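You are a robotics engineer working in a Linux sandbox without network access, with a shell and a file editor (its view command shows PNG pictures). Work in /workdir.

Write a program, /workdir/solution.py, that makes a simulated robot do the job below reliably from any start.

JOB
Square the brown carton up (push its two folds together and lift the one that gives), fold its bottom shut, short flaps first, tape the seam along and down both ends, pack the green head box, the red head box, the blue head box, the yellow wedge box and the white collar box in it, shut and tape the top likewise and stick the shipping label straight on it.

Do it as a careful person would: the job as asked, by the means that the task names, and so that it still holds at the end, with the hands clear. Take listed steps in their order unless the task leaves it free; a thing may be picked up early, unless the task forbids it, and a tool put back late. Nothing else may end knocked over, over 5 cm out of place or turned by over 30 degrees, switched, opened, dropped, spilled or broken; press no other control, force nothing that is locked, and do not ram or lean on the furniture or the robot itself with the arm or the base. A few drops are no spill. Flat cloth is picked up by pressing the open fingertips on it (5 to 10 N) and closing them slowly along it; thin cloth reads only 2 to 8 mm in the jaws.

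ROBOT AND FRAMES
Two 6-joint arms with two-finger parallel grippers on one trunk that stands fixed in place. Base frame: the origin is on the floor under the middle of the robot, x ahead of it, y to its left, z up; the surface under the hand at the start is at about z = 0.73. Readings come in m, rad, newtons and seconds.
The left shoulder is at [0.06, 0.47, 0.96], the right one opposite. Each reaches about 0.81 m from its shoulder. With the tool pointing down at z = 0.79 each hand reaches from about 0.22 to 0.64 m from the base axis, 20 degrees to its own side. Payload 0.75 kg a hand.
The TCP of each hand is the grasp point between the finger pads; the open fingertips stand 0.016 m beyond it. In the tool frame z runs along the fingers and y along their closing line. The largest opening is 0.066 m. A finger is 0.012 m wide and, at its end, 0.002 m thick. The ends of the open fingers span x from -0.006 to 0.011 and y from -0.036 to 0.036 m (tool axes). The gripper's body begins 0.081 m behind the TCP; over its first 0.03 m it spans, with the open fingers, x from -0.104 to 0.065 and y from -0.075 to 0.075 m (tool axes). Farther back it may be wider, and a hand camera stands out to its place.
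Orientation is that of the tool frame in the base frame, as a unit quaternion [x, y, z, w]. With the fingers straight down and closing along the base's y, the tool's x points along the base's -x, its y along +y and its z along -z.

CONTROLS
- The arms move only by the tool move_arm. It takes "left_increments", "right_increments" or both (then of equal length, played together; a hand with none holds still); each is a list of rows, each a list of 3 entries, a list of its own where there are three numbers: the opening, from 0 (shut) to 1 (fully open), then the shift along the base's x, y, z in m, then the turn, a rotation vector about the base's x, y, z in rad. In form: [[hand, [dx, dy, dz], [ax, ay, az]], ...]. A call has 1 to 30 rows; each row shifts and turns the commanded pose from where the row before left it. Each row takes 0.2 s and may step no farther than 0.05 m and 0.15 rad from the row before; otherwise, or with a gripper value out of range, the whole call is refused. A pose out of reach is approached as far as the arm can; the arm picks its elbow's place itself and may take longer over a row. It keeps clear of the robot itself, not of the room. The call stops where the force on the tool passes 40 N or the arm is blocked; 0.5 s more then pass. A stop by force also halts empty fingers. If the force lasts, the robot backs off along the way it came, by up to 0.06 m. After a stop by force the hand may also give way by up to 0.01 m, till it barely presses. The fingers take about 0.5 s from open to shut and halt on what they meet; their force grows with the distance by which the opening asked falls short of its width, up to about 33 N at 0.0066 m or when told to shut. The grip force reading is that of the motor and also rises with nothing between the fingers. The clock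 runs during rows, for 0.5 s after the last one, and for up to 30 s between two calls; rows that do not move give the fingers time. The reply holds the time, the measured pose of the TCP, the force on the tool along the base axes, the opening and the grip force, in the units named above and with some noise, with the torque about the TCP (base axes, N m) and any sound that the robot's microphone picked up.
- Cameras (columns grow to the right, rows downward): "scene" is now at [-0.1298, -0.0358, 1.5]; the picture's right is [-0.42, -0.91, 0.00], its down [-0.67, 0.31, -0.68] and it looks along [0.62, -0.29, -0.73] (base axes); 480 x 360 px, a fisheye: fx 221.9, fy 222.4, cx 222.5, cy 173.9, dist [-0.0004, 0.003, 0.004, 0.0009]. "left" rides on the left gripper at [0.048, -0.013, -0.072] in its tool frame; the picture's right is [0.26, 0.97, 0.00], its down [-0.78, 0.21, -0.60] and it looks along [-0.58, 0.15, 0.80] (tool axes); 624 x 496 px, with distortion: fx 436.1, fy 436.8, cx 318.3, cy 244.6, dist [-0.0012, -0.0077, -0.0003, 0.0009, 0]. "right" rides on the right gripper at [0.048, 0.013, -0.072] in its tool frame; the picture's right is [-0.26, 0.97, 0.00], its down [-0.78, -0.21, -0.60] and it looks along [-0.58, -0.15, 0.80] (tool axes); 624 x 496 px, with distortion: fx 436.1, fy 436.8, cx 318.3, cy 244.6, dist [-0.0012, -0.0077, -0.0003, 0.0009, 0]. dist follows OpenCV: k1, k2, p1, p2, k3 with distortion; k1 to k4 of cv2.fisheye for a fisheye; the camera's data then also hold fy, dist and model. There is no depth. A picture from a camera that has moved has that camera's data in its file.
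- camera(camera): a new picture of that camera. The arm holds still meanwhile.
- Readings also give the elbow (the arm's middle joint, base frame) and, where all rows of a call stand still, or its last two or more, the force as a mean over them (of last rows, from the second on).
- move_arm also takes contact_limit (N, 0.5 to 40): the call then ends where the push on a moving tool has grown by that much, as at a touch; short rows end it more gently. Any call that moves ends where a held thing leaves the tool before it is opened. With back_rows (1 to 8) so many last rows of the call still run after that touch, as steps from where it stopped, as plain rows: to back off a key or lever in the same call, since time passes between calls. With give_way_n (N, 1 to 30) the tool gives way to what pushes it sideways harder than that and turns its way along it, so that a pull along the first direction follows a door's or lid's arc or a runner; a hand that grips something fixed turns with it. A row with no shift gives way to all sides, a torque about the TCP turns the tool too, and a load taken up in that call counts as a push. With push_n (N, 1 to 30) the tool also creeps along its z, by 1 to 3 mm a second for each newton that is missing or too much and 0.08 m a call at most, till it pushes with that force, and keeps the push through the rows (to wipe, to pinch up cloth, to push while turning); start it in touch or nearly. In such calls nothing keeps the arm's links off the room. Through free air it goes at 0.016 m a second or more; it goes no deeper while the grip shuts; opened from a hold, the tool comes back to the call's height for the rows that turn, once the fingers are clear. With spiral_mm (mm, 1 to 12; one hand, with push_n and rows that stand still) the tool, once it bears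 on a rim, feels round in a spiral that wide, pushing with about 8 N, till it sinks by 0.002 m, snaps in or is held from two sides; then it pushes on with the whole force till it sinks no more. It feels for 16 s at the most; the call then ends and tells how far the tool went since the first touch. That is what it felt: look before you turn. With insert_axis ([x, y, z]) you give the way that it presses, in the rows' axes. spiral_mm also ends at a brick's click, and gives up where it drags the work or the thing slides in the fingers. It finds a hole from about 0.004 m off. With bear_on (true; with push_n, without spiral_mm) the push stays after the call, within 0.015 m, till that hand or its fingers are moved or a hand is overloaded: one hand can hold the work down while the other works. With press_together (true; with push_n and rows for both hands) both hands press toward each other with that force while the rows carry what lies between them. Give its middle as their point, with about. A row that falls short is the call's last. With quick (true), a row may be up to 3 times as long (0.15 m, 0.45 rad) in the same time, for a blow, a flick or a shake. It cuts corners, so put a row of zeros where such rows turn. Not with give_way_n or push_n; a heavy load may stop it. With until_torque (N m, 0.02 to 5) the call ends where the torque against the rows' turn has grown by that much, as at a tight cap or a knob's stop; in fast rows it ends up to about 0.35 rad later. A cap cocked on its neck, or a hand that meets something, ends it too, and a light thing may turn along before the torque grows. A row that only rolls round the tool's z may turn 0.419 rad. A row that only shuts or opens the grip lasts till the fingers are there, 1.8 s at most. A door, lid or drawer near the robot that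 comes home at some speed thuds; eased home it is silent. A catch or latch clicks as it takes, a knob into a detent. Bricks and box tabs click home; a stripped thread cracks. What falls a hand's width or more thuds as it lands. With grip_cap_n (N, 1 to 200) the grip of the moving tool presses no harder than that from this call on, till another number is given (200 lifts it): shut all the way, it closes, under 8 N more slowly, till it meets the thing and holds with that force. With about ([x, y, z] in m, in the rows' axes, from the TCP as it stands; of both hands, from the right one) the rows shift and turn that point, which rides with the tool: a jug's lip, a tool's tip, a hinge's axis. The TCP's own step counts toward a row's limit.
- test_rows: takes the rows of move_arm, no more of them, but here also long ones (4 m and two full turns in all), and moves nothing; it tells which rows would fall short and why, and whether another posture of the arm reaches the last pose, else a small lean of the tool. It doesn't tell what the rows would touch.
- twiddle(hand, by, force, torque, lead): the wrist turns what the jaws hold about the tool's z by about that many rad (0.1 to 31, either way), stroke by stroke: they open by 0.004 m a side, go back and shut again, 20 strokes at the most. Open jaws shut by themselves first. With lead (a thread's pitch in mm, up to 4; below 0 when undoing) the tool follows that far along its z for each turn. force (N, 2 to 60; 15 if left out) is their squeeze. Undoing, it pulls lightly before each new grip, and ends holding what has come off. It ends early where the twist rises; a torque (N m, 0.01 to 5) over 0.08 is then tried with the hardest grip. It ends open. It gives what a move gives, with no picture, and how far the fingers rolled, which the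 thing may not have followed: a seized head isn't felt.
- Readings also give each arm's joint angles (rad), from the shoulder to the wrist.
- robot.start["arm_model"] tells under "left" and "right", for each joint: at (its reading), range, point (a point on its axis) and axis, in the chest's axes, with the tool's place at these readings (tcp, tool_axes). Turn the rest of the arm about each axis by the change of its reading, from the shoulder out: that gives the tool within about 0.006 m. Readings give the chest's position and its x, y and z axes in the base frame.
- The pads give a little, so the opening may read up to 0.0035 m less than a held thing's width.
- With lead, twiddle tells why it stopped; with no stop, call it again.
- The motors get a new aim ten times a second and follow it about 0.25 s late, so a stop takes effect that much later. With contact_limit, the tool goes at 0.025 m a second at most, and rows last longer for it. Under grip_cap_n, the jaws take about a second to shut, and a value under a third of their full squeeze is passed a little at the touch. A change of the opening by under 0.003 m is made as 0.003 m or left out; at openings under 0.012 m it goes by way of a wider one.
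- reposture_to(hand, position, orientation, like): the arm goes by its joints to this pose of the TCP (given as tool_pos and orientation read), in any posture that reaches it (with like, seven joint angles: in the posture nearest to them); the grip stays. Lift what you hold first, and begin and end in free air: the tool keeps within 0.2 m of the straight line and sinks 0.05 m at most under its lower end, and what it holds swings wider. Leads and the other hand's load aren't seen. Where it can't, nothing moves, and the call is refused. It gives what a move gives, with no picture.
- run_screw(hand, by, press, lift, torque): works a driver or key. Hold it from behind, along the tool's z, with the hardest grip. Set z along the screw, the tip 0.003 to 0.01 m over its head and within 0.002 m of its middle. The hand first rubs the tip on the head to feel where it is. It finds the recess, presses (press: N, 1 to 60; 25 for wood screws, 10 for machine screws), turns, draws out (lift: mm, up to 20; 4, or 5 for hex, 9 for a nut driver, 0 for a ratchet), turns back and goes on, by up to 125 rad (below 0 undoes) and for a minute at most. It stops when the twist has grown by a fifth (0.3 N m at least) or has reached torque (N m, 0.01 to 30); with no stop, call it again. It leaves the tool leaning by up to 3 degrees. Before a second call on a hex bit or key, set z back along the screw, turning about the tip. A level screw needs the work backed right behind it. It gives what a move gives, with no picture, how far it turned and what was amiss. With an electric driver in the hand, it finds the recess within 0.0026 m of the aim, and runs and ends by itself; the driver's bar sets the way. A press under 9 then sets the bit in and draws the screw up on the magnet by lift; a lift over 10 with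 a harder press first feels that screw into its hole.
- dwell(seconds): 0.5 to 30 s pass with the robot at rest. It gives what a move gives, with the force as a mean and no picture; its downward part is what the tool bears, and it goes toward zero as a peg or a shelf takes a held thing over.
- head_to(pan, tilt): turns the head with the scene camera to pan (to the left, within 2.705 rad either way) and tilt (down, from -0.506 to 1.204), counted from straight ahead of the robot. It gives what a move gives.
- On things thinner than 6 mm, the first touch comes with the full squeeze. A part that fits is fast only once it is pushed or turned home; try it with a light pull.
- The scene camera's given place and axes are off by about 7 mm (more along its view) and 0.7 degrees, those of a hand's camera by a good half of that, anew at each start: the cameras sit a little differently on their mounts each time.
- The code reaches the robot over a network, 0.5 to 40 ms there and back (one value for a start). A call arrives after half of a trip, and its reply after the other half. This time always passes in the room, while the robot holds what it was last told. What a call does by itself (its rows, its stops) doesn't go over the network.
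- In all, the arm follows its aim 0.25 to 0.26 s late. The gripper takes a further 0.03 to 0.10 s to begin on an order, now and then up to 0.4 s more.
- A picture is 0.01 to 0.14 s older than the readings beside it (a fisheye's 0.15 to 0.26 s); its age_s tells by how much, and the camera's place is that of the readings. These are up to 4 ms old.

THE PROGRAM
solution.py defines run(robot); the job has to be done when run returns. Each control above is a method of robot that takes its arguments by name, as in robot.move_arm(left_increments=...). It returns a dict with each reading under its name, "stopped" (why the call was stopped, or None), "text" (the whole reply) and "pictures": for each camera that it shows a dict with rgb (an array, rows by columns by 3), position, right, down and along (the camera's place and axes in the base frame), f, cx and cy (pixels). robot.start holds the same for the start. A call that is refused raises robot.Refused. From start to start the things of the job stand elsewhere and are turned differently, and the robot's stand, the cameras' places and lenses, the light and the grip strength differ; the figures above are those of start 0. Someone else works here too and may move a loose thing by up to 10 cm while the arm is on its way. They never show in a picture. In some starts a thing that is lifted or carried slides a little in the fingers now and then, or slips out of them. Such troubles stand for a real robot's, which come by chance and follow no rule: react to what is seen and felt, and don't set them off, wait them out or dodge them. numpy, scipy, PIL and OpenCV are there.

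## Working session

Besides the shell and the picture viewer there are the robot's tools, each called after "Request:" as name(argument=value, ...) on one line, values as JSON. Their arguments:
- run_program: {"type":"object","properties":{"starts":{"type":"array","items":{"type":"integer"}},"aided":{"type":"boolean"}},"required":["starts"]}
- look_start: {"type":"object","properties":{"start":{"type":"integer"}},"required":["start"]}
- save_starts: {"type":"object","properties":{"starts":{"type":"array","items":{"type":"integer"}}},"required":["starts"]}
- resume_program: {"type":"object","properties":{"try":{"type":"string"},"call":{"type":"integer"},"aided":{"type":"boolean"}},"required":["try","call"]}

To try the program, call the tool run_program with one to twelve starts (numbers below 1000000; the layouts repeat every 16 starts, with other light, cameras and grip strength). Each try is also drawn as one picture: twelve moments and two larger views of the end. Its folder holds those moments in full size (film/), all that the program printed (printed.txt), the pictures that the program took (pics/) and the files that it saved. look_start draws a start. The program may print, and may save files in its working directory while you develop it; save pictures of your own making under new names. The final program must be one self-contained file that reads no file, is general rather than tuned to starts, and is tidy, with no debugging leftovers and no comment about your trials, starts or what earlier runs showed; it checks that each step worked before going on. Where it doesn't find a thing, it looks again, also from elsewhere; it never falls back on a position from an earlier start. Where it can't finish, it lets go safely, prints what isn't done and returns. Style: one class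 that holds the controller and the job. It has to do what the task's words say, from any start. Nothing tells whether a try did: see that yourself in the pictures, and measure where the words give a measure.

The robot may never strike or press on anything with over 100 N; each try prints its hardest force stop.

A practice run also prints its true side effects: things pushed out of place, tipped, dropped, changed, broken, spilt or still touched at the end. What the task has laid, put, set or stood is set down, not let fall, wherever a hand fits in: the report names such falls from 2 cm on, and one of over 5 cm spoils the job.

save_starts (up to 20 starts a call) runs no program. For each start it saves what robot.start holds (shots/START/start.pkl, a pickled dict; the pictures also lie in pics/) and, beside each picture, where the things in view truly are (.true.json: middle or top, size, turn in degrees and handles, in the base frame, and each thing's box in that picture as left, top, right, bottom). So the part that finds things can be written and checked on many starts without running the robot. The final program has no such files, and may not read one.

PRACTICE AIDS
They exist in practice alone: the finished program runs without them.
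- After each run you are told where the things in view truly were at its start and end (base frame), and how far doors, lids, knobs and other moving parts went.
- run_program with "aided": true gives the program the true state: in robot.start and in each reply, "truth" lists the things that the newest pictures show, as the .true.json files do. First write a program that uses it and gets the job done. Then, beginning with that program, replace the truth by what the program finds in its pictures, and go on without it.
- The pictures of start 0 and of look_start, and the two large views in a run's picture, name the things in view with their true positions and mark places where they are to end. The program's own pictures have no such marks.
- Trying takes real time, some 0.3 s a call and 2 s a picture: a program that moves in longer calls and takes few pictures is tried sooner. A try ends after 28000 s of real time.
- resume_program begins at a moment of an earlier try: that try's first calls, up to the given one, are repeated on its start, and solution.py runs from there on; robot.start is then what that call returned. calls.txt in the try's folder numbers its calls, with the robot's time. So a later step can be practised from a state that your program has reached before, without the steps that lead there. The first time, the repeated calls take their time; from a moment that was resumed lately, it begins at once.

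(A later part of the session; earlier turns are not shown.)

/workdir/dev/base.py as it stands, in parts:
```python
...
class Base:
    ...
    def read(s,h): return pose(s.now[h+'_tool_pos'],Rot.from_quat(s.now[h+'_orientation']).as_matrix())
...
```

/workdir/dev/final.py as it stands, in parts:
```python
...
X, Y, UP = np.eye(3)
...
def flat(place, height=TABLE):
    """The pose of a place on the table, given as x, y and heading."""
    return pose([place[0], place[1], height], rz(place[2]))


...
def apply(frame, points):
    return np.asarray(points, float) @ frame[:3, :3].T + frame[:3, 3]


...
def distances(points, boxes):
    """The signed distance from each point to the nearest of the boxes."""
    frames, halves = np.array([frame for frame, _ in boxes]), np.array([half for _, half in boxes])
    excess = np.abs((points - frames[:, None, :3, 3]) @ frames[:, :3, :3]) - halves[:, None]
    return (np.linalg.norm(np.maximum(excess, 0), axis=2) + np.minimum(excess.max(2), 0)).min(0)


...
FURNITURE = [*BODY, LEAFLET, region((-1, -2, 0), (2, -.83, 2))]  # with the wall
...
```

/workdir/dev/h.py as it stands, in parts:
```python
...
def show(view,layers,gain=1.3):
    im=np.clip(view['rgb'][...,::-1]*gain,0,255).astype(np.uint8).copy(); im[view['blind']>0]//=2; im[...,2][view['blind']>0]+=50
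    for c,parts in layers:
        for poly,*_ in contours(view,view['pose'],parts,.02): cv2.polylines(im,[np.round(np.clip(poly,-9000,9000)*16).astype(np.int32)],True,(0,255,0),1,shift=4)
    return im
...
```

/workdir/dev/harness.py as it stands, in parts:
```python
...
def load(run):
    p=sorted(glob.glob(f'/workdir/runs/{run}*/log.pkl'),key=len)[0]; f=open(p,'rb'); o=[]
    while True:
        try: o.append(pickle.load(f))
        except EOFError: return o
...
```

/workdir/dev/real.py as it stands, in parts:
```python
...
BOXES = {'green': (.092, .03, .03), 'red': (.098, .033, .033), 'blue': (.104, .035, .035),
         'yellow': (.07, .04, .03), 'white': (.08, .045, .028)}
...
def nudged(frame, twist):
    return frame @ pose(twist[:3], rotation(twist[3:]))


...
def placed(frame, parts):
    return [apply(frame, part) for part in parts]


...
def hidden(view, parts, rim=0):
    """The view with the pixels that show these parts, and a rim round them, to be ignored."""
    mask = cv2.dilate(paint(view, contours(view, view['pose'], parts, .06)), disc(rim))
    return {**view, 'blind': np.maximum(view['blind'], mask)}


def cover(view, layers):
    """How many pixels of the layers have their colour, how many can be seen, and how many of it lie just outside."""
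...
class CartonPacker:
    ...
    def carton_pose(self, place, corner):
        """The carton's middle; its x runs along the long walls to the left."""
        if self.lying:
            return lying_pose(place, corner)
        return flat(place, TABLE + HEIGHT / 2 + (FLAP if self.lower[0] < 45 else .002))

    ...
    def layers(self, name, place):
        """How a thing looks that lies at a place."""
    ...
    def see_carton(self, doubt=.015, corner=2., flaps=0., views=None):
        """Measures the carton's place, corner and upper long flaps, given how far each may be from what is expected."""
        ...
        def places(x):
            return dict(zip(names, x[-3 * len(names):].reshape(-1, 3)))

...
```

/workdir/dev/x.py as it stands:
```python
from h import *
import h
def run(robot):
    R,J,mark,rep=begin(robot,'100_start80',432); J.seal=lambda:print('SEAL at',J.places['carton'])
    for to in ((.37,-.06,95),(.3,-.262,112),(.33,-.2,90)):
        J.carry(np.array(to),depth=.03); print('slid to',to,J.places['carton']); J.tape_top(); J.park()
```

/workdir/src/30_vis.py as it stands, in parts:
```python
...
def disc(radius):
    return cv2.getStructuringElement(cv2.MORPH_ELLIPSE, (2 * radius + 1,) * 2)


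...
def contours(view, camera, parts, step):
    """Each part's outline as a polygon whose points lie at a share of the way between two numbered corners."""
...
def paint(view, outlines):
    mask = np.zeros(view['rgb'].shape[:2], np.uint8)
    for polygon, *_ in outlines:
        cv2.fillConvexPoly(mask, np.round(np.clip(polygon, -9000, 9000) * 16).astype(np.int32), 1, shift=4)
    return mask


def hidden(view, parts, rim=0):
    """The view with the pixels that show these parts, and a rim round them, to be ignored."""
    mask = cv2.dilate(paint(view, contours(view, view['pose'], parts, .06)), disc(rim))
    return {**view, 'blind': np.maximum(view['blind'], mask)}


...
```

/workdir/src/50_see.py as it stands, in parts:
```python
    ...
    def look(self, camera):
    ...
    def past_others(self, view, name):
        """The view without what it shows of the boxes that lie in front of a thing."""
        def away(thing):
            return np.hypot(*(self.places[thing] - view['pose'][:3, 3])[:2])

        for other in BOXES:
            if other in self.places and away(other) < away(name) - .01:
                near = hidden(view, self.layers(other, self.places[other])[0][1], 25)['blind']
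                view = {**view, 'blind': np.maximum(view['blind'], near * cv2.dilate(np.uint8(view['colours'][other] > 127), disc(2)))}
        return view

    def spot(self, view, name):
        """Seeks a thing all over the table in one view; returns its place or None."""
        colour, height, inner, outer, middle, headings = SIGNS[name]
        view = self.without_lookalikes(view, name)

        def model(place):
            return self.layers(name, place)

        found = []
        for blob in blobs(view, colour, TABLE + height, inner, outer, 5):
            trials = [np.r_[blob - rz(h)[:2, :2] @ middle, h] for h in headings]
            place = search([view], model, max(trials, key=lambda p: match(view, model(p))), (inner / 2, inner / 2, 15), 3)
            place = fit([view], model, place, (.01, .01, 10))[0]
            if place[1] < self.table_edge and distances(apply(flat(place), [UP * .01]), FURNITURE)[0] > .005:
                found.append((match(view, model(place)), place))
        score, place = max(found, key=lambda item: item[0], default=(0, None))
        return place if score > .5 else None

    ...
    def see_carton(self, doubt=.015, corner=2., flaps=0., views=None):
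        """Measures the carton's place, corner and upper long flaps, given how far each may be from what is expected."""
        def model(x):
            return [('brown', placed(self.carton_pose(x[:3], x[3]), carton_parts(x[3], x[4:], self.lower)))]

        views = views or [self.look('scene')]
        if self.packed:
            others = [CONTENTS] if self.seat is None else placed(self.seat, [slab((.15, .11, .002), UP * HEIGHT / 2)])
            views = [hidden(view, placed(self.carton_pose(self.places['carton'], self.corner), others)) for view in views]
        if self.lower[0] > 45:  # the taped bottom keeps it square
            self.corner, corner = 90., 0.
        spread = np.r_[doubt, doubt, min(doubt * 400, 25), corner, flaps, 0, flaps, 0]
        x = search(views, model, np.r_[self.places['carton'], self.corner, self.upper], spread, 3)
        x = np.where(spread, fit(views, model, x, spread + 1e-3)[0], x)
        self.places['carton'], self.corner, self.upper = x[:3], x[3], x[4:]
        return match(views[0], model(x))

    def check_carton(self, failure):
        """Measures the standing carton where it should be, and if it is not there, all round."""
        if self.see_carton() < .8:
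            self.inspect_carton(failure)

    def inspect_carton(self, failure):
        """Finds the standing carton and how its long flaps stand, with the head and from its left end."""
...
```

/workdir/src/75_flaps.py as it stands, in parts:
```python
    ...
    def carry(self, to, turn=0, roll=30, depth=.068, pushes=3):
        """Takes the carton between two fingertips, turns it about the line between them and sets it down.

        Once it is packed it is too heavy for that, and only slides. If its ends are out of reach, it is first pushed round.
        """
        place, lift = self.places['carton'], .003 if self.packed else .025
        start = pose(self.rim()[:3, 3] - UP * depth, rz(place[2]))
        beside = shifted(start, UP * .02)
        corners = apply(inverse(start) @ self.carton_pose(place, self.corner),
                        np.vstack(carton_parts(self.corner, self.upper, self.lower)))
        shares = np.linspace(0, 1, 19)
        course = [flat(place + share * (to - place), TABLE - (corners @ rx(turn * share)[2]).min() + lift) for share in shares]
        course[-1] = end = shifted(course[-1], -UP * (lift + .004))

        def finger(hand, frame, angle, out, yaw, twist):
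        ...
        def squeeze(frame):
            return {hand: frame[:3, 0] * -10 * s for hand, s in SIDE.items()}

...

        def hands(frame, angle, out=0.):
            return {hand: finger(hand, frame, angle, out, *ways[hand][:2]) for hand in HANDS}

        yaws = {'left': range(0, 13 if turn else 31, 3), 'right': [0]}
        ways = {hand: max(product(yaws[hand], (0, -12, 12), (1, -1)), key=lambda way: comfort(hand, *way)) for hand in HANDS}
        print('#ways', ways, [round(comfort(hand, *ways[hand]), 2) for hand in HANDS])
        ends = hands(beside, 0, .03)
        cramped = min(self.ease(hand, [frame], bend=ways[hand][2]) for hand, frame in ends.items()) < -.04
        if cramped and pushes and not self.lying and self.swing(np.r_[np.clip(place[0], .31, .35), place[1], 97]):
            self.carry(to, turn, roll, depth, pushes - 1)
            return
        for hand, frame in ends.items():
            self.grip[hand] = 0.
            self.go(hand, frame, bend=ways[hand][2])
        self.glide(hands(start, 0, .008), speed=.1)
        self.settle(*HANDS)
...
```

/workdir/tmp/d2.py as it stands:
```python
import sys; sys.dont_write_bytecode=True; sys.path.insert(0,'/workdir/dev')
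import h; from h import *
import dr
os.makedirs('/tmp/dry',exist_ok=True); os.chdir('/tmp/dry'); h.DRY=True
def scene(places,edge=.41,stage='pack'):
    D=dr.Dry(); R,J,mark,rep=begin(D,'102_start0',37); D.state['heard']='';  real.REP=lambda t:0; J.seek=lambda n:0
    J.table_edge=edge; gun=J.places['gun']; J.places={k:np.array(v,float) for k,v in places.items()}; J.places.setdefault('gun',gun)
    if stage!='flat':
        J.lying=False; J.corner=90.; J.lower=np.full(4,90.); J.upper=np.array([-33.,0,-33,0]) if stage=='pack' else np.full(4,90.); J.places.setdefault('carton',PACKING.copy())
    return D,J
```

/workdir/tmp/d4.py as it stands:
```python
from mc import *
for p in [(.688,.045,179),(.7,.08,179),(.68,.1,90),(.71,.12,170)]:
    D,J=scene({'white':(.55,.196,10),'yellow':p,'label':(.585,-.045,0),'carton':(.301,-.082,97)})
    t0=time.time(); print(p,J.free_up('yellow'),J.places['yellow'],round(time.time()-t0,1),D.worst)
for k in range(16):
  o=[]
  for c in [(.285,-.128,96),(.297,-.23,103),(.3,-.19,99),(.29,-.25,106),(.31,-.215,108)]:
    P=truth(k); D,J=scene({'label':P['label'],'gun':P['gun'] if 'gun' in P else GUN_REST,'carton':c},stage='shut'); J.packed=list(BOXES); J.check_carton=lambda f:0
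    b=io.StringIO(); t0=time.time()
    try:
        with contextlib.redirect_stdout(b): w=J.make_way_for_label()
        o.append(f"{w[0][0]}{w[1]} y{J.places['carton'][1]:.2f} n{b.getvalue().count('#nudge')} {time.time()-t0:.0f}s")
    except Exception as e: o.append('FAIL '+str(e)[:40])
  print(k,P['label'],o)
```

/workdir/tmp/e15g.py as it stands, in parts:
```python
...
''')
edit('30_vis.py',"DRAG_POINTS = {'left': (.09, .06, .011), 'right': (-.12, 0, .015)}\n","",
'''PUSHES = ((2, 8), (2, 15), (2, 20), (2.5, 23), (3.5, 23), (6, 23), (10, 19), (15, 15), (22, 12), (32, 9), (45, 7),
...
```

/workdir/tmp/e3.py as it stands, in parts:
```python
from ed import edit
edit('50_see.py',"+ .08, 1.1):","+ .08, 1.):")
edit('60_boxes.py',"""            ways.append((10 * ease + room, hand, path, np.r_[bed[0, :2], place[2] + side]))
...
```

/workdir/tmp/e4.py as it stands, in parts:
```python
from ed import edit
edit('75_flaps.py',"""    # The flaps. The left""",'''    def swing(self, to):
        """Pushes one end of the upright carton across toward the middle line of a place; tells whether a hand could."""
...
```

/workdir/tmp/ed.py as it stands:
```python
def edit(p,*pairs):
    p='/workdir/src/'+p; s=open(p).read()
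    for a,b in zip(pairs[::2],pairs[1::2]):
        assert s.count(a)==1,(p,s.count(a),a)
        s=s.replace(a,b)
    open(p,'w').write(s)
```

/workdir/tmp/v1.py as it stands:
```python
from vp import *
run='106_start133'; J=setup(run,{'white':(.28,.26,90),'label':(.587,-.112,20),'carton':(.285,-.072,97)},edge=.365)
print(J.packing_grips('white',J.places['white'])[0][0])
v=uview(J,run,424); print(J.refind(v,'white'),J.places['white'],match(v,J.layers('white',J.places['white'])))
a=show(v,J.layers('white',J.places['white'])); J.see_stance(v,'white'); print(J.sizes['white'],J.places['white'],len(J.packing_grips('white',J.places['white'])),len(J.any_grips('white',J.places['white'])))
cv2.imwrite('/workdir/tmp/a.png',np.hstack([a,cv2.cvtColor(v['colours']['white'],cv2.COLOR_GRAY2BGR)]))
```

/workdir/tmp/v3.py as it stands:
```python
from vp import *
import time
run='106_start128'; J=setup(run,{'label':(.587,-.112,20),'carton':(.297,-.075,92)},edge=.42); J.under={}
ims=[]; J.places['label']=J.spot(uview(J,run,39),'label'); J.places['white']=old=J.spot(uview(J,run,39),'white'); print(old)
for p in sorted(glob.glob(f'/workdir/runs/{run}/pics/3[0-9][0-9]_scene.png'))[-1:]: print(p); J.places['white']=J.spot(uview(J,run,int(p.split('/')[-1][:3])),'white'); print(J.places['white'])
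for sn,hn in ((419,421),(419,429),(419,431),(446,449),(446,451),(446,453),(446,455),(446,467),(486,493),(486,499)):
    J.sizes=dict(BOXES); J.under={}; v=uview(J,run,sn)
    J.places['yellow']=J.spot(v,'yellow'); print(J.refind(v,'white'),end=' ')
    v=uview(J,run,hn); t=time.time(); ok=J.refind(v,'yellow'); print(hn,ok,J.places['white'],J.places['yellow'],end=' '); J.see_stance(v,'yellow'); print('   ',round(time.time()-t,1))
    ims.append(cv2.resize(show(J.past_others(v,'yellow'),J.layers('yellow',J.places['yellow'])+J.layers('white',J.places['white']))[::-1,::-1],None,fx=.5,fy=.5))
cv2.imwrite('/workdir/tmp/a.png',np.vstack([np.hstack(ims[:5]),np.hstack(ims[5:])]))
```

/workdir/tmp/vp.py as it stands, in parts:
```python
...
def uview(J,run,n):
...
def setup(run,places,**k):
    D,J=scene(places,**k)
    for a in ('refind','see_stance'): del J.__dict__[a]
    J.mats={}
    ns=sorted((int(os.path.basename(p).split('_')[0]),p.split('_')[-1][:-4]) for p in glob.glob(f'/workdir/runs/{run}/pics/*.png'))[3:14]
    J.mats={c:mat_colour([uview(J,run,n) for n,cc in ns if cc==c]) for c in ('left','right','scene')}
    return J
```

```bash
cd /workdir; cat runs/108_start80/printed.txt | grep -v "#gap" | cut -c1-210 | head -60
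```

```text
#ways {'left': (0, 0, 1), 'right': (0, 0, 1)} [0.1, 0.1]
436 squeezed L(263 33 801) e(-4 -3 3) F(-4 12 4) w0 R(264 -194 798) e(-2 -1 0) F(-3 -15 1) w0 | true(270 -80 780 h90 c87 t0) t[53 96 53 89] err(-3 2 0 h-1) est c90 [53 92 53 92]
437 down L(354 50 802) e(-6 -4 8) F(-8 17 8) w0 R(377 -175 798) e(-3 -1 5) F(-5 -17 9) w0 | true(372 -62 780 h96 c87 t0) t[53 96 53 89] err(-105 -16 0 h-6) est c90 [53 92 53 92]
440 see 0.79 true(372 -62 780 h96 c87 t0) t[53 96 53 89] err(-0 -1 0 h1) est c90 [53 92 53 92]
441 see 0.79 true(372 -62 780 h96 c87 t0) t[53 96 53 89] err(-0 -1 0 h1) est c90 [53 92 53 92]
444 see 0.79 true(448 27 780 h0 c90 t0) t[? ? ? ?] err(-77 -89 0 h97) est c90 [53 92 53 92]
447 see 0.78 true(372 -62 780 h96 c87 t0) t[53 96 53 89] err(-2 -1 0 h-0) est c90 [53 92 49 92]
447 see 0.78 true(372 -62 780 h96 c87 t0) t[53 96 53 89] err(-2 -1 0 h-0) est c90 [53 92 50 92]
447 see 0.78 true(372 -62 780 h96 c87 t0) t[53 96 53 89] err(-2 -1 0 h-0) est c90 [53 92 53 92]
slid to (0.37, -0.06, 95) [ 0.37  -0.063 95.84 ]
#ways {'left': (12, 0, 1), 'right': (0, 0, 1)} [0.08, 0.1]
453 squeezed L(355 51 799) e(-3 -0 1) F(-8 19 5) w0 R(377 -175 797) e(-4 1 -1) F(-4 -15 4) w0 | true(372 -62 780 h96 c87 t0) t[53 96 53 89] err(-3 -0 0 h-0) est c90 [53 92 53 92]
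454 down L(288 -115 799) e(16 4 5) F(-5 23 6) w0 R(322 -339 797) e(-1 2 3) F(1 -9 4) w0 | true(311 -226 780 h99 c87 t0) t[53 96 53 89] err(59 163 0 h-3) est c90 [53 92 53 92]
457 see 0.84 true(311 -226 780 h99 c87 t0) t[53 96 53 89] err(-3 3 0 h0) est c90 [53 92 53 92]
== nudged @457 t=838.1 real=94
SEAL at [ 0.308 -0.224 98.817]
458 see 0.82 true(311 -226 780 h99 c87 t0) t[53 96 53 89] err(-3 2 0 h0) est c90 [53 92 53 92]
#ways {'left': (27, 12, 1), 'right': (0, 0, 1)} [0.05, 0.1]
466 squeezed L(287 -113 803) e(-2 -2 5) F(-7 22 6) w0 R(324 -339 798) e(-1 -2 0) F(4 -16 1) w0 | true(311 -226 780 h99 c87 t0) t[53 96 53 89] err(-3 2 0 h0) est c90 [53 92 53 92]
467 down L(294 -147 803) e(36 10 9) F(-5 25 9) w0 R(338 -370 798) e(-5 -2 4) F(-1 -13 8) w0 | true(321 -258 780 h101 c87 t0) t[53 96 53 89] err(-13 34 0 h-2) est c90 [53 92 53 92]
470 see 0.84 true(321 -258 780 h101 c87 t0) t[53 96 53 89] err(-3 2 0 h0) est c90 [53 92 53 92]
slid to (0.3, -0.262, 112) [  0.318  -0.255 101.022]
#ways {'left': (12, 0, 1), 'right': (0, 0, 1)} [0.08, 0.1]
475 squeezed L(294 -146 806) e(-2 -3 8) F(-6 21 7) w0 R(338 -370 798) e(-1 -2 -0) F(4 -16 -1) w0 | true(321 -258 780 h101 c87 t0) t[53 96 53 89] err(-3 2 0 h0) est c90 [53 92 53 92]
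476 down L(285 -122 805) e(13 -3 11) F(3 1 -0) w0 R(325 -346 798) e(2 -4 4) F(4 -14 6) w0 | true(310 -233 780 h99 c87 t0) t[53 96 53 89] err(7 -22 0 h2) est c90 [53 92 53 92]
479 see 0.83 true(308 -230 780 h99 c87 t0) t[53 96 53 89] err(-3 2 0 h0) est c90 [53 92 53 92]
== nudged @479 t=882.3 real=163
SEAL at [ 0.305 -0.227 99.107]
480 see 0.83 true(308 -230 780 h99 c87 t0) t[53 96 53 89] err(-3 2 0 h0) est c90 [53 92 53 92]
#ways {'left': (0, 0, 1), 'right': (0, 0, 1)} [0.1, 0.1]
489 squeezed L(283 -118 806) e(-3 -4 7) F(-6 22 7) w0 R(322 -342 798) e(-1 -1 0) F(4 -16 -1) w0 | true(308 -229 780 h99 c87 t0) t[53 96 53 89] err(-3 2 0 h0) est c90 [53 92 53 92]
490 down L(310 -98 806) e(-19 -12 12) F(-6 13 6) w0 R(334 -323 798) e(4 -9 4) F(-1 -20 10) w0 | true(327 -210 780 h95 c87 t0) t[53 96 53 89] err(-23 -17 0 h4) est c90 [53 92 53 92]
493 see 0.76 true(327 -209 780 h95 c87 t0) t[53 96 53 89] err(-1 1 0 h2) est c90 [53 92 53 92]
494 see 0.77 true(327 -209 780 h95 c87 t0) t[53 96 53 89] err(-2 0 0 h2) est c90 [53 92 53 92]
497 see 0.76 true(403 -122 780 h0 c90 t0) t[? ? ? ?] err(-78 -86 0 h96) est c90 [53 92 53 92]
500 see 0.75 true(327 -209 780 h95 c87 t0) t[53 96 53 89] err(-2 4 0 h-0) est c90 [69 92 49 92]
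500 see 0.75 true(327 -209 780 h95 c87 t0) t[53 96 53 89] err(-3 4 0 h-0) est c90 [70 92 49 92]
500 see 0.75 true(327 -209 780 h95 c87 t0) t[53 96 53 89] err(-3 4 0 h-1) est c90 [53 92 53 92]
FAILED RuntimeError('the carton did not come to stand') ['run:6', 'carry:1621', 'check_carton:1097', 'inspect_carton:1113', 'require:598']
                                                                                                                                                                                                                  
```

```bash
cd /workdir/tmp; ls ../runs/108_start80/pics | grep png | tr '\n' ' '; cat > v5.py <<'E'
from vp import *
import pickle
D,J=scene({},stage='top'); J.__dict__.update(pickle.load(open('/workdir/runs/108_start80/state_479.pkl','rb')))
if 'see_carton' in J.__dict__: del J.__dict__['see_carton']
run='108_start80'; ims=[]
ps=sorted(glob.glob(f'/workdir/runs/{run}/pics/*_scene.png'))
for p,pl in ((ps[-1],(.327,-.209,95)),):
    v=uview(J,run,int(p.split('/')[-1][:3])); v['pose']=nudged(v['pose'],J.mounts['scene']); J.places['carton']=np.array(pl); print(J.see_carton(.01,views=[v]))
    L=J.layers('carton',J.places['carton']); v=hidden(v,placed(J.carton_pose(J.places['carton'],90),[CONTENTS])); print(cover(v,L))
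    w=np.s_[180:420,360:680]
    ims=[show(v,L)[w],cv2.cvtColor(v['colours']['brown'],cv2.COLOR_GRAY2BGR)[w]]
cv2.imwrite('/workdir/tmp/a.png',cv2.resize(np.hstack(ims),None,fx=2,fy=2))
E
python3 v5.py
```

```text
485_left.png 493_scene.png 494_scene.png 497_scene.png 499_scene.png 500_left.png 510_scene.png 511_scene.png 523_scene.png 532_scene.png 533_scene.png 546_scene.png 547_scene.png 550_scene.png 552_scene.png 553_left.png 0.7590047
(np.float32(4335.5723), np.float32(5659.0), np.float32(4.8549023))
```

View /workdir/tmp/a.png

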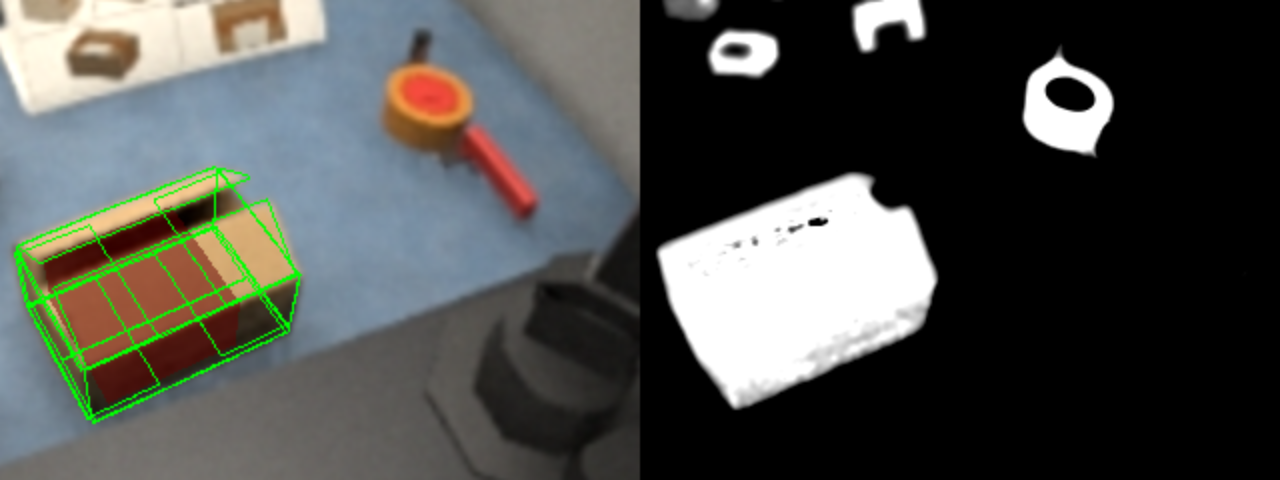

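```bash
cd /workdir/tmp; cat > v6.py <<'E'
from vp import *
out=[]
for run,items in (('106_start134',((471,(.382,-.069,98),-34,0),(559,(.341,-.009,93),53,92),(566,(.359,-.232,102),53,92),(580,(.3,-.262,111),53,92),(756,(.3,-.27,112),90,90))),):
    J=setup(run,{'label':(.587,-.112,20),'carton':(.285,-.072,97)},stage='top'); J.packed=list(BOXES)
    if 'see_carton' in J.__dict__: del J.__dict__['see_carton']
    for n,st,a,b in items:
        v=uview(J,run,n); J.upper=np.array([a,b,a,b],float); o=[]
        for d in ((0,0,0),(.01,-.01,3),(.04,0,0),(0,.06,0)):
            J.places['carton']=np.array(st)+d; s=J.see_carton(views=[v]); o.append(f"{f(J.places['carton'][:2])} {J.places['carton'][2]:.1f} m{s:.2f}")
        print(n,' | '.join(o))
E
python3 v6.py; python3 - <<'E'
from ed import edit
edit('50_see.py',"""            views = [hidden(view, placed(self.carton_pose(self.places['carton'], self.corner), others)) for view in views]
""","""            others = placed(self.carton_pose(self.places['carton'], self.corner), others)
            views = [hidden(view, others, unless='brown') for view in views]
""")
edit('30_vis.py','''def hidden(view, parts, rim=0):
    """The view with the pixels that show these parts, and a rim round them, to be ignored."""
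    mask = cv2.dilate(paint(view, contours(view, view['pose'], parts, .06)), disc(rim))
''','''def hidden(view, parts, rim=0, unless=None):
    """The view with the pixels that show these parts, and a rim round them, to be ignored unless they have a colour."""
    mask = cv2.dilate(paint(view, contours(view, view['pose'], parts, .06)), disc(rim))
    if unless:
        mask &= cv2.dilate(np.uint8(view['colours'][unless] < 128), disc(1))
''')
edit('75_flaps.py',"""        place, lift = self.places['carton'], .003 if self.packed else .025
""","""        place, (lift, force) = self.places['carton'], (.003, 14) if self.packed else (.025, 10)
""","frame[:3, 0] * -10 * s for","frame[:3, 0] * -force * s for")
E
cd ..; ./mk.sh; cd tmp; python3 v6.py; python3 v5.py; cat ../src/90_label.py
```

```text
471 368 -73 96.0 m0.48 | 367 -74 94.7 m0.47 | 390 -72 95.0 m0.40 | 363 -38 98.7 m0.43
559 341 -9 93.2 m0.79 | 341 -9 93.4 m0.80 | 344 -10 92.5 m0.85 | 340 13 93.1 m0.79
566 359 -233 102.4 m0.78 | 361 -234 102.8 m0.78 | 363 -234 101.6 m0.84 | 358 -228 100.2 m0.85
580 299 -262 111.5 m0.75 | 300 -262 112.3 m0.74 | 303 -262 111.9 m0.79 | 301 -257 109.5 m0.80
756 304 -272 112.6 m0.77 | 305 -272 112.9 m0.76 | 307 -272 112.4 m0.80 | 305 -271 113.0 m0.82
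471 368 -73 96.0 m0.61 | 367 -74 94.7 m0.60 | 390 -72 95.0 m0.56 | 363 -38 98.7 m0.55
559 341 -9 93.4 m0.89 | 341 -9 93.4 m0.89 | 344 -10 92.5 m0.91 | 340 16 93.2 m0.86
566 361 -234 102.8 m0.89 | 361 -234 102.8 m0.89 | 363 -234 101.6 m0.91 | 358 -228 100.2 m0.91
580 300 -262 112.3 m0.88 | 300 -262 112.4 m0.87 | 303 -262 112.0 m0.88 | 301 -257 109.5 m0.88
756 304 -272 112.8 m0.89 | 305 -272 112.9 m0.89 | 306 -272 112.6 m0.90 | 305 -271 113.1 m0.90
0.87457526
(np.float32(4361.9453), np.float32(5698.0), np.float32(3.219608))

    # The label. Its x leads away from the loose end, which is pinched with the jaws one above the other.

    @staticmethod
    def pinches(label, yaw, roll, stops):
        """Tool poses for a label's pose; a stop tells how far back and up the pinch is, and how it is pitched."""
        return [label @ tip_at((-.04 - back, -.015 * sin(yaw), up), ry(pitch / cos(yaw)) @ aim(yaw, 90, roll))
                for back, up, pitch in stops]

    def label_ways(self, place, carton):
        """Ways to take the label and to lay it on a flap of the carton, the least oblique first."""
        top, standing = flat(carton, self.rim()[2, 3]), [self.outline('carton', carton)]
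        others = self.obstacles('carton', 'label')
        for yaw, hand, pitch, roll in product((0, 10, -10, 20, -20, 30, -30, 40, -40), HANDS[::-1], (14, 20), (90, -90)):
            taking = self.pinches(flat(place, TABLE + FEEDER[2]), yaw, roll, [(*stop, pitch) for stop in PEELING])
            if self.ease(hand, taking, others + standing, .03, room=.006) > .03:
                for turn, side in product((0, 180), (-1, 1)):
                    seat = pose(Y * side * .029, rz(turn))
                    laying = self.pinches(top @ seat, yaw, roll, LAYING)
                    if self.ease(hand, laying, others + [self.outline('label', place)], .01, room=.006) > .03:
                        yield hand, yaw, roll, taking, seat

    def make_way_for_label(self):
        """Pushes the carton aside if it keeps both hands from the label; returns a way to take that."""
        def free(trial):
            end = apply(flat(trial), [(-LENGTH / 2, y, .03) for y in np.linspace(-WIDTH / 2, WIDTH / 2, 5)])
            return trial[1] > -.38 and distances(end, self.obstacles('carton')).min() > .015

        for _ in range(5):
            carton = self.places['carton']
            aside = (np.r_[apply(flat(carton), -X * shift)[:2], carton[2]] for shift in np.arange(.04, .3, .025))
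            trials = [carton, *takewhile(free, aside)]
            ways = [next(self.label_ways(self.places['label'], trial), None) for trial in trials]
            require(any(ways), 'the label cannot be reached')
            best = min(range(len(ways)), key=lambda k: abs(ways[k][1]) + 25 * (k > 0) if ways[k] else 999)
            if best == 0:
                return ways[0]
            self.nudge(trials[min(best + 1, len(trials) - 1)])
        raise RuntimeError('the carton could not be pushed out of the way')

    def see_label(self, seat):
        """How well the label is seen on the carton, and its shift and turn from its seat."""
        def model(x):
            return [('paper', placed(self.rim() @ seat @ flat(x, .002), [slab((*LABEL, .0002))]))]

        view = self.look('scene')
        x = search([view], model, np.zeros(3), (.02, .02, 15), 3)
        x = fit([view], model, x, (.01, .01, 10))[0]
        print('#label', round(match(view, model(x)), 2), (x * (1000, 1000, 1)).round(1))
        return match(view, model(x)), x

    def take_label(self):
        """Peels the label off the feeder and holds it over the carton; returns the hand."""
        for _ in range(4):
            self.park()
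            self.seek('label')
            hand = self.make_way_for_label()[0]
            self.park(OTHER[hand])
            self.refind(self.peer(hand, apply(flat(self.places['label']), (-.02, 0, FEEDER[2])), .22), 'label')
            ways = self.label_ways(self.places['label'], self.places['carton'])
            way = next((way for way in ways if way[0] == hand), None)
            if way is None:
                continue
            _, yaw, roll, (before, pinch, *peeling), seat = way
            print('#way', hand, yaw, roll, seat[1, 3], seat[0, 0])
            self.grip[hand] = .5
            self.go(hand, before, room=.012)
            self.settle(hand)
            self.glide({hand: pinch}, speed=.05)
            self.settle(hand, tries=2)
            self.jaws(hand, 0)
            if not self.move({hand: peeling}, speed=.04):
                self.held[hand] = 'label', yaw, roll, seat
                label = inverse(self.pinches(pose(), yaw, roll, [(0, 0, 0)])[0])
                self.load[hand] = np.array([[*apply(label, (x, y, -.006 - .2 * (x + .02))), .028]
                                            for x in (-.02, .03) for y in (-.02, .02)])
                self.go(hand, self.pinches(self.rim() @ seat, yaw, roll, LAYING)[0], room=.015)
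                if match(self.look('scene'), self.layers('label', self.places['label'])[:1]) < .35:
                    return hand
            self.let_go(hand, JAW)
        raise RuntimeError('the label could not be taken')

    def lay_label(self):
        """Lays the label on a top flap, and again if it is seen to lie well off its seat."""
        hand = next((hand for hand in HANDS if self.held[hand]), None) or self.take_label()
        _, yaw, roll, seat = self.held[hand]
        aimed = self.rim() @ seat
        for attempt in range(3):
            above, *down, out = self.pinches(aimed, yaw, roll, LAYING)
            self.glide({hand: above})
            self.settle(hand, within=.003, tries=2)
            self.glide({hand: down}, speed=.04)
            REP('laid')
            score, off = self.see_label(seat)
            if score < .5 or attempt == 2 or np.abs(off / (.025, .011, 7.5)).max() < 1:
                break
            self.glide({hand: down[::-1] + [above]}, speed=.04)
            aimed = aimed @ inverse(flat(off * (1, 1, .5), 0))  # its raised end makes it look more turned than it is
        self.glide({hand: shifted(down[-1], -UP * .007)}, speed=.03)
        self.let_go(hand, .008)
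        self.seat = seat
        self.glide({hand: [shifted(blend(down[-1], out, .6), -UP * .007), out, shifted(out, UP * .06)]}, speed=.04)

    def stick_label(self):
        if self.seat is None:
            self.lay_label()
        MARK('label laid')
        score, off = self.see_label(self.seat)
        require(score > .5, 'the label does not lie on the carton')
        label, hand = self.rim() @ self.seat @ flat(off, 0), 'right'

        def fingers(x, up=.001):
            return tip_at(apply(label, (x, 0, up)), aim(self.places['carton'][2], 10))

        self.park('left')
        self.grip[hand] = .04 / JAW
        for end in (.05, -.05):
            self.go(hand, fingers(0, .02))
            self.settle(hand, within=.003, tries=1)
            self.touch(hand, fingers(0), doubt=.012)
            self.glide({hand: self.goal[hand]}, push_n=7, wait=4)
            REP('pressed')
            self.glide({hand: shifted(self.goal[hand], label[:3, 0] * end)}, speed=.025, push_n=7, wait=2)
            REP('smoothed')
            self.lift_off(hand)
        self.park()
        self.see_carton(doubt=.006)
        score, off = self.see_label(self.seat)
        require(score > .5 and abs(off[2]) < 8, 'the label does not lie straight on the carton')
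```

```bash
cd /workdir/tmp; python3 - <<'E'
from ed import edit
edit('50_see.py',"""        if self.see_carton() < .8:
            self.inspect_carton(failure)
""","""        views = [self.look('scene')]
        self.see_carton(views=views)
        if self.see_carton(views=views) < .8:
            self.inspect_carton(failure)
""")
E
cd ..; cp dev/x_whole.py dev/x.py; ./mk.sh; timeout 200 python3 dev/dr.py | tail -3; cd tmp; timeout 100 python3 mc.py 'range(12)' | tail -3; timeout 60 python3 d4.py 2>&1 | tail -4 | cut -c1-200; cd ..; python3 clean.py; python3 -m pyflakes dev/final.py; awk 'length>132' dev/final.py; cp dev/final.py solution.py; cp dev/final.py dev/batch109.py; diff dev/batch106.py dev/final.py | grep -c '^[<>]'
```

```text
#way right 0 -90 -0.029 1.0
#gap 77 -14 ['lay_label:2249', 'take_label:2231']
#gun [0. 0. 0.] 0
9 9 ok 1 redL yellowL whiteL |
10 10 ok 1 greenL redL blueL whiteL |
11 11 ok 1 greenL yellowL whiteL |
12 [ 0.585 -0.045  0.   ] ['r0 y-0.24 n1 1s', 'r0 y-0.23 n0 0s', 'r-10 y-0.19 n0 0s', 'r0 y-0.25 n0 0s', 'r0 y-0.21 n0 0s']
13 [0.585 0.005 0.   ] ['l-10 y-0.13 n0 0s', 'r0 y-0.23 n0 0s', 'l0 y-0.19 n0 0s', 'r0 y-0.25 n0 0s', 'r10 y-0.21 n0 0s']
14 [ 0.624 -0.118  1.   ] ['r0 y-0.29 n1 1s', 'r-10 y-0.23 n0 0s', 'r0 y-0.30 n1 1s', 'r-10 y-0.25 n0 0s', 'r-20 y-0.21 n0 0s']
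15 [ 0.618  0.074 26.   ] ['r10 y-0.13 n0 0s', 'r10 y-0.23 n0 0s', 'r10 y-0.19 n0 0s', 'r10 y-0.25 n0 0s', 'r10 y-0.21 n0 0s']
2407 lines; longest 135
                view = {**view, 'blind': np.maximum(view['blind'], near * cv2.dilate(np.uint8(view['colours'][other] > 127), disc(2)))}
169
python3.13: No module named pyflakes
```

```bash
cd /workdir/tmp; python3 - <<'E'
from ed import edit
edit('50_see.py',"""                near = hidden(view, self.layers(other, self.places[other])[0][1], 25)['blind']
                view = {**view, 'blind': np.maximum(view['blind'], near * cv2.dilate(np.uint8(view['colours'][other] > 127), disc(2)))}
""","""                near = hidden(view, self.layers(other, self.places[other])[0][1], 6 if view['camera'] == 'scene' else 25)
                its = cv2.dilate(np.uint8(view['colours'][other] > 127), disc(2))
                view = {**view, 'blind': np.maximum(view['blind'], near['blind'] * its)}
""","""            if place[1] < self.table_edge and distances(apply(flat(place), [UP * .01]), FURNITURE)[0] > .005:
""","""            on_table = place[1] < self.table_edge + .02 and distances(apply(flat(place), [UP * .01]), FURNITURE)[0] > 0
            if on_table or name not in BOXES:
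""")
edit('75_flaps.py',"ends.items()) < -.04","ends.items()) < -.06")
E
grep -n "def distances" -A9 ../src/*.py; cd ..; ./mk.sh; cd tmp; python3 v1.py; python3 v3.py | grep stance | cut -c1-150 | head -4; cd ..; timeout 200 python3 dev/dr.py | tail -2; python3 clean.py; cp dev/final.py solution.py; cp dev/final.py dev/batch109.py; python3 -c "import ast;ast.parse(open('solution.py').read())"
```

```text
../src/20_kin.py:76:def distances(points, boxes):
../src/20_kin.py-77-    """The signed distance from each point to the nearest of the boxes."""
../src/20_kin.py-78-    frames, halves = np.array([frame for frame, _ in boxes]), np.array([half for _, half in boxes])
../src/20_kin.py-79-    excess = np.abs((points - frames[:, None, :3, 3]) @ frames[:, :3, :3]) - halves[:, None]
../src/20_kin.py-80-    return (np.linalg.norm(np.maximum(excess, 0), axis=2) + np.minimum(excess.max(2), 0)).min(0)
../src/20_kin.py-81-
../src/20_kin.py-82-
../src/20_kin.py-83-def clearance(hand, q, opening, boxes):
../src/20_kin.py-84-    points, radii = arm_balls(hand, q, hand_balls(opening))
../src/20_kin.py-85-    return (distances(points, boxes) - radii).min()
left
True [ 0.272  0.267 93.078] 0.77614075
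#stance white 1.12 0.8 [(0.08, 0.028, 0.045), None, array([ 0.278,  0.247, 85.853])]
(0.08, 0.045, 0.028) [ 0.272  0.267 93.078] 2 62
False 421 True [ 0.548  0.211 10.332] [ 0.59   0.195 95.842] #stance yellow 0.84 1.14 [(0.07, 0.04, 0.03), 'white', array([ 0.545,  0.19 , 96.05 ])]
False 429 True [ 0.548  0.211 10.332] [ 0.602  0.199 81.216] #stance yellow 0.86 1.13 [(0.07, 0.04, 0.03), 'white', array([ 0.562,  0.184, 98.607])]
False 431 True [ 0.548  0.211 10.332] [ 0.603  0.203 84.185] #stance yellow 0.85 1.13 [(0.07, 0.04, 0.03), 'white', array([ 0.563,  0.184, 98.734])]
True 449 True [ 0.569  0.215 10.205] [  0.605   0.127 117.6  ] #stance yellow 0.77 1.13 [(0.04, 0.03, 0.07), None, array([  0.589,   0.168, 183.522])]
#gap 77 -14 ['lay_label:2251', 'take_label:2233']
#gun [0. 0. 0.] 0
2409 lines; longest 131
```

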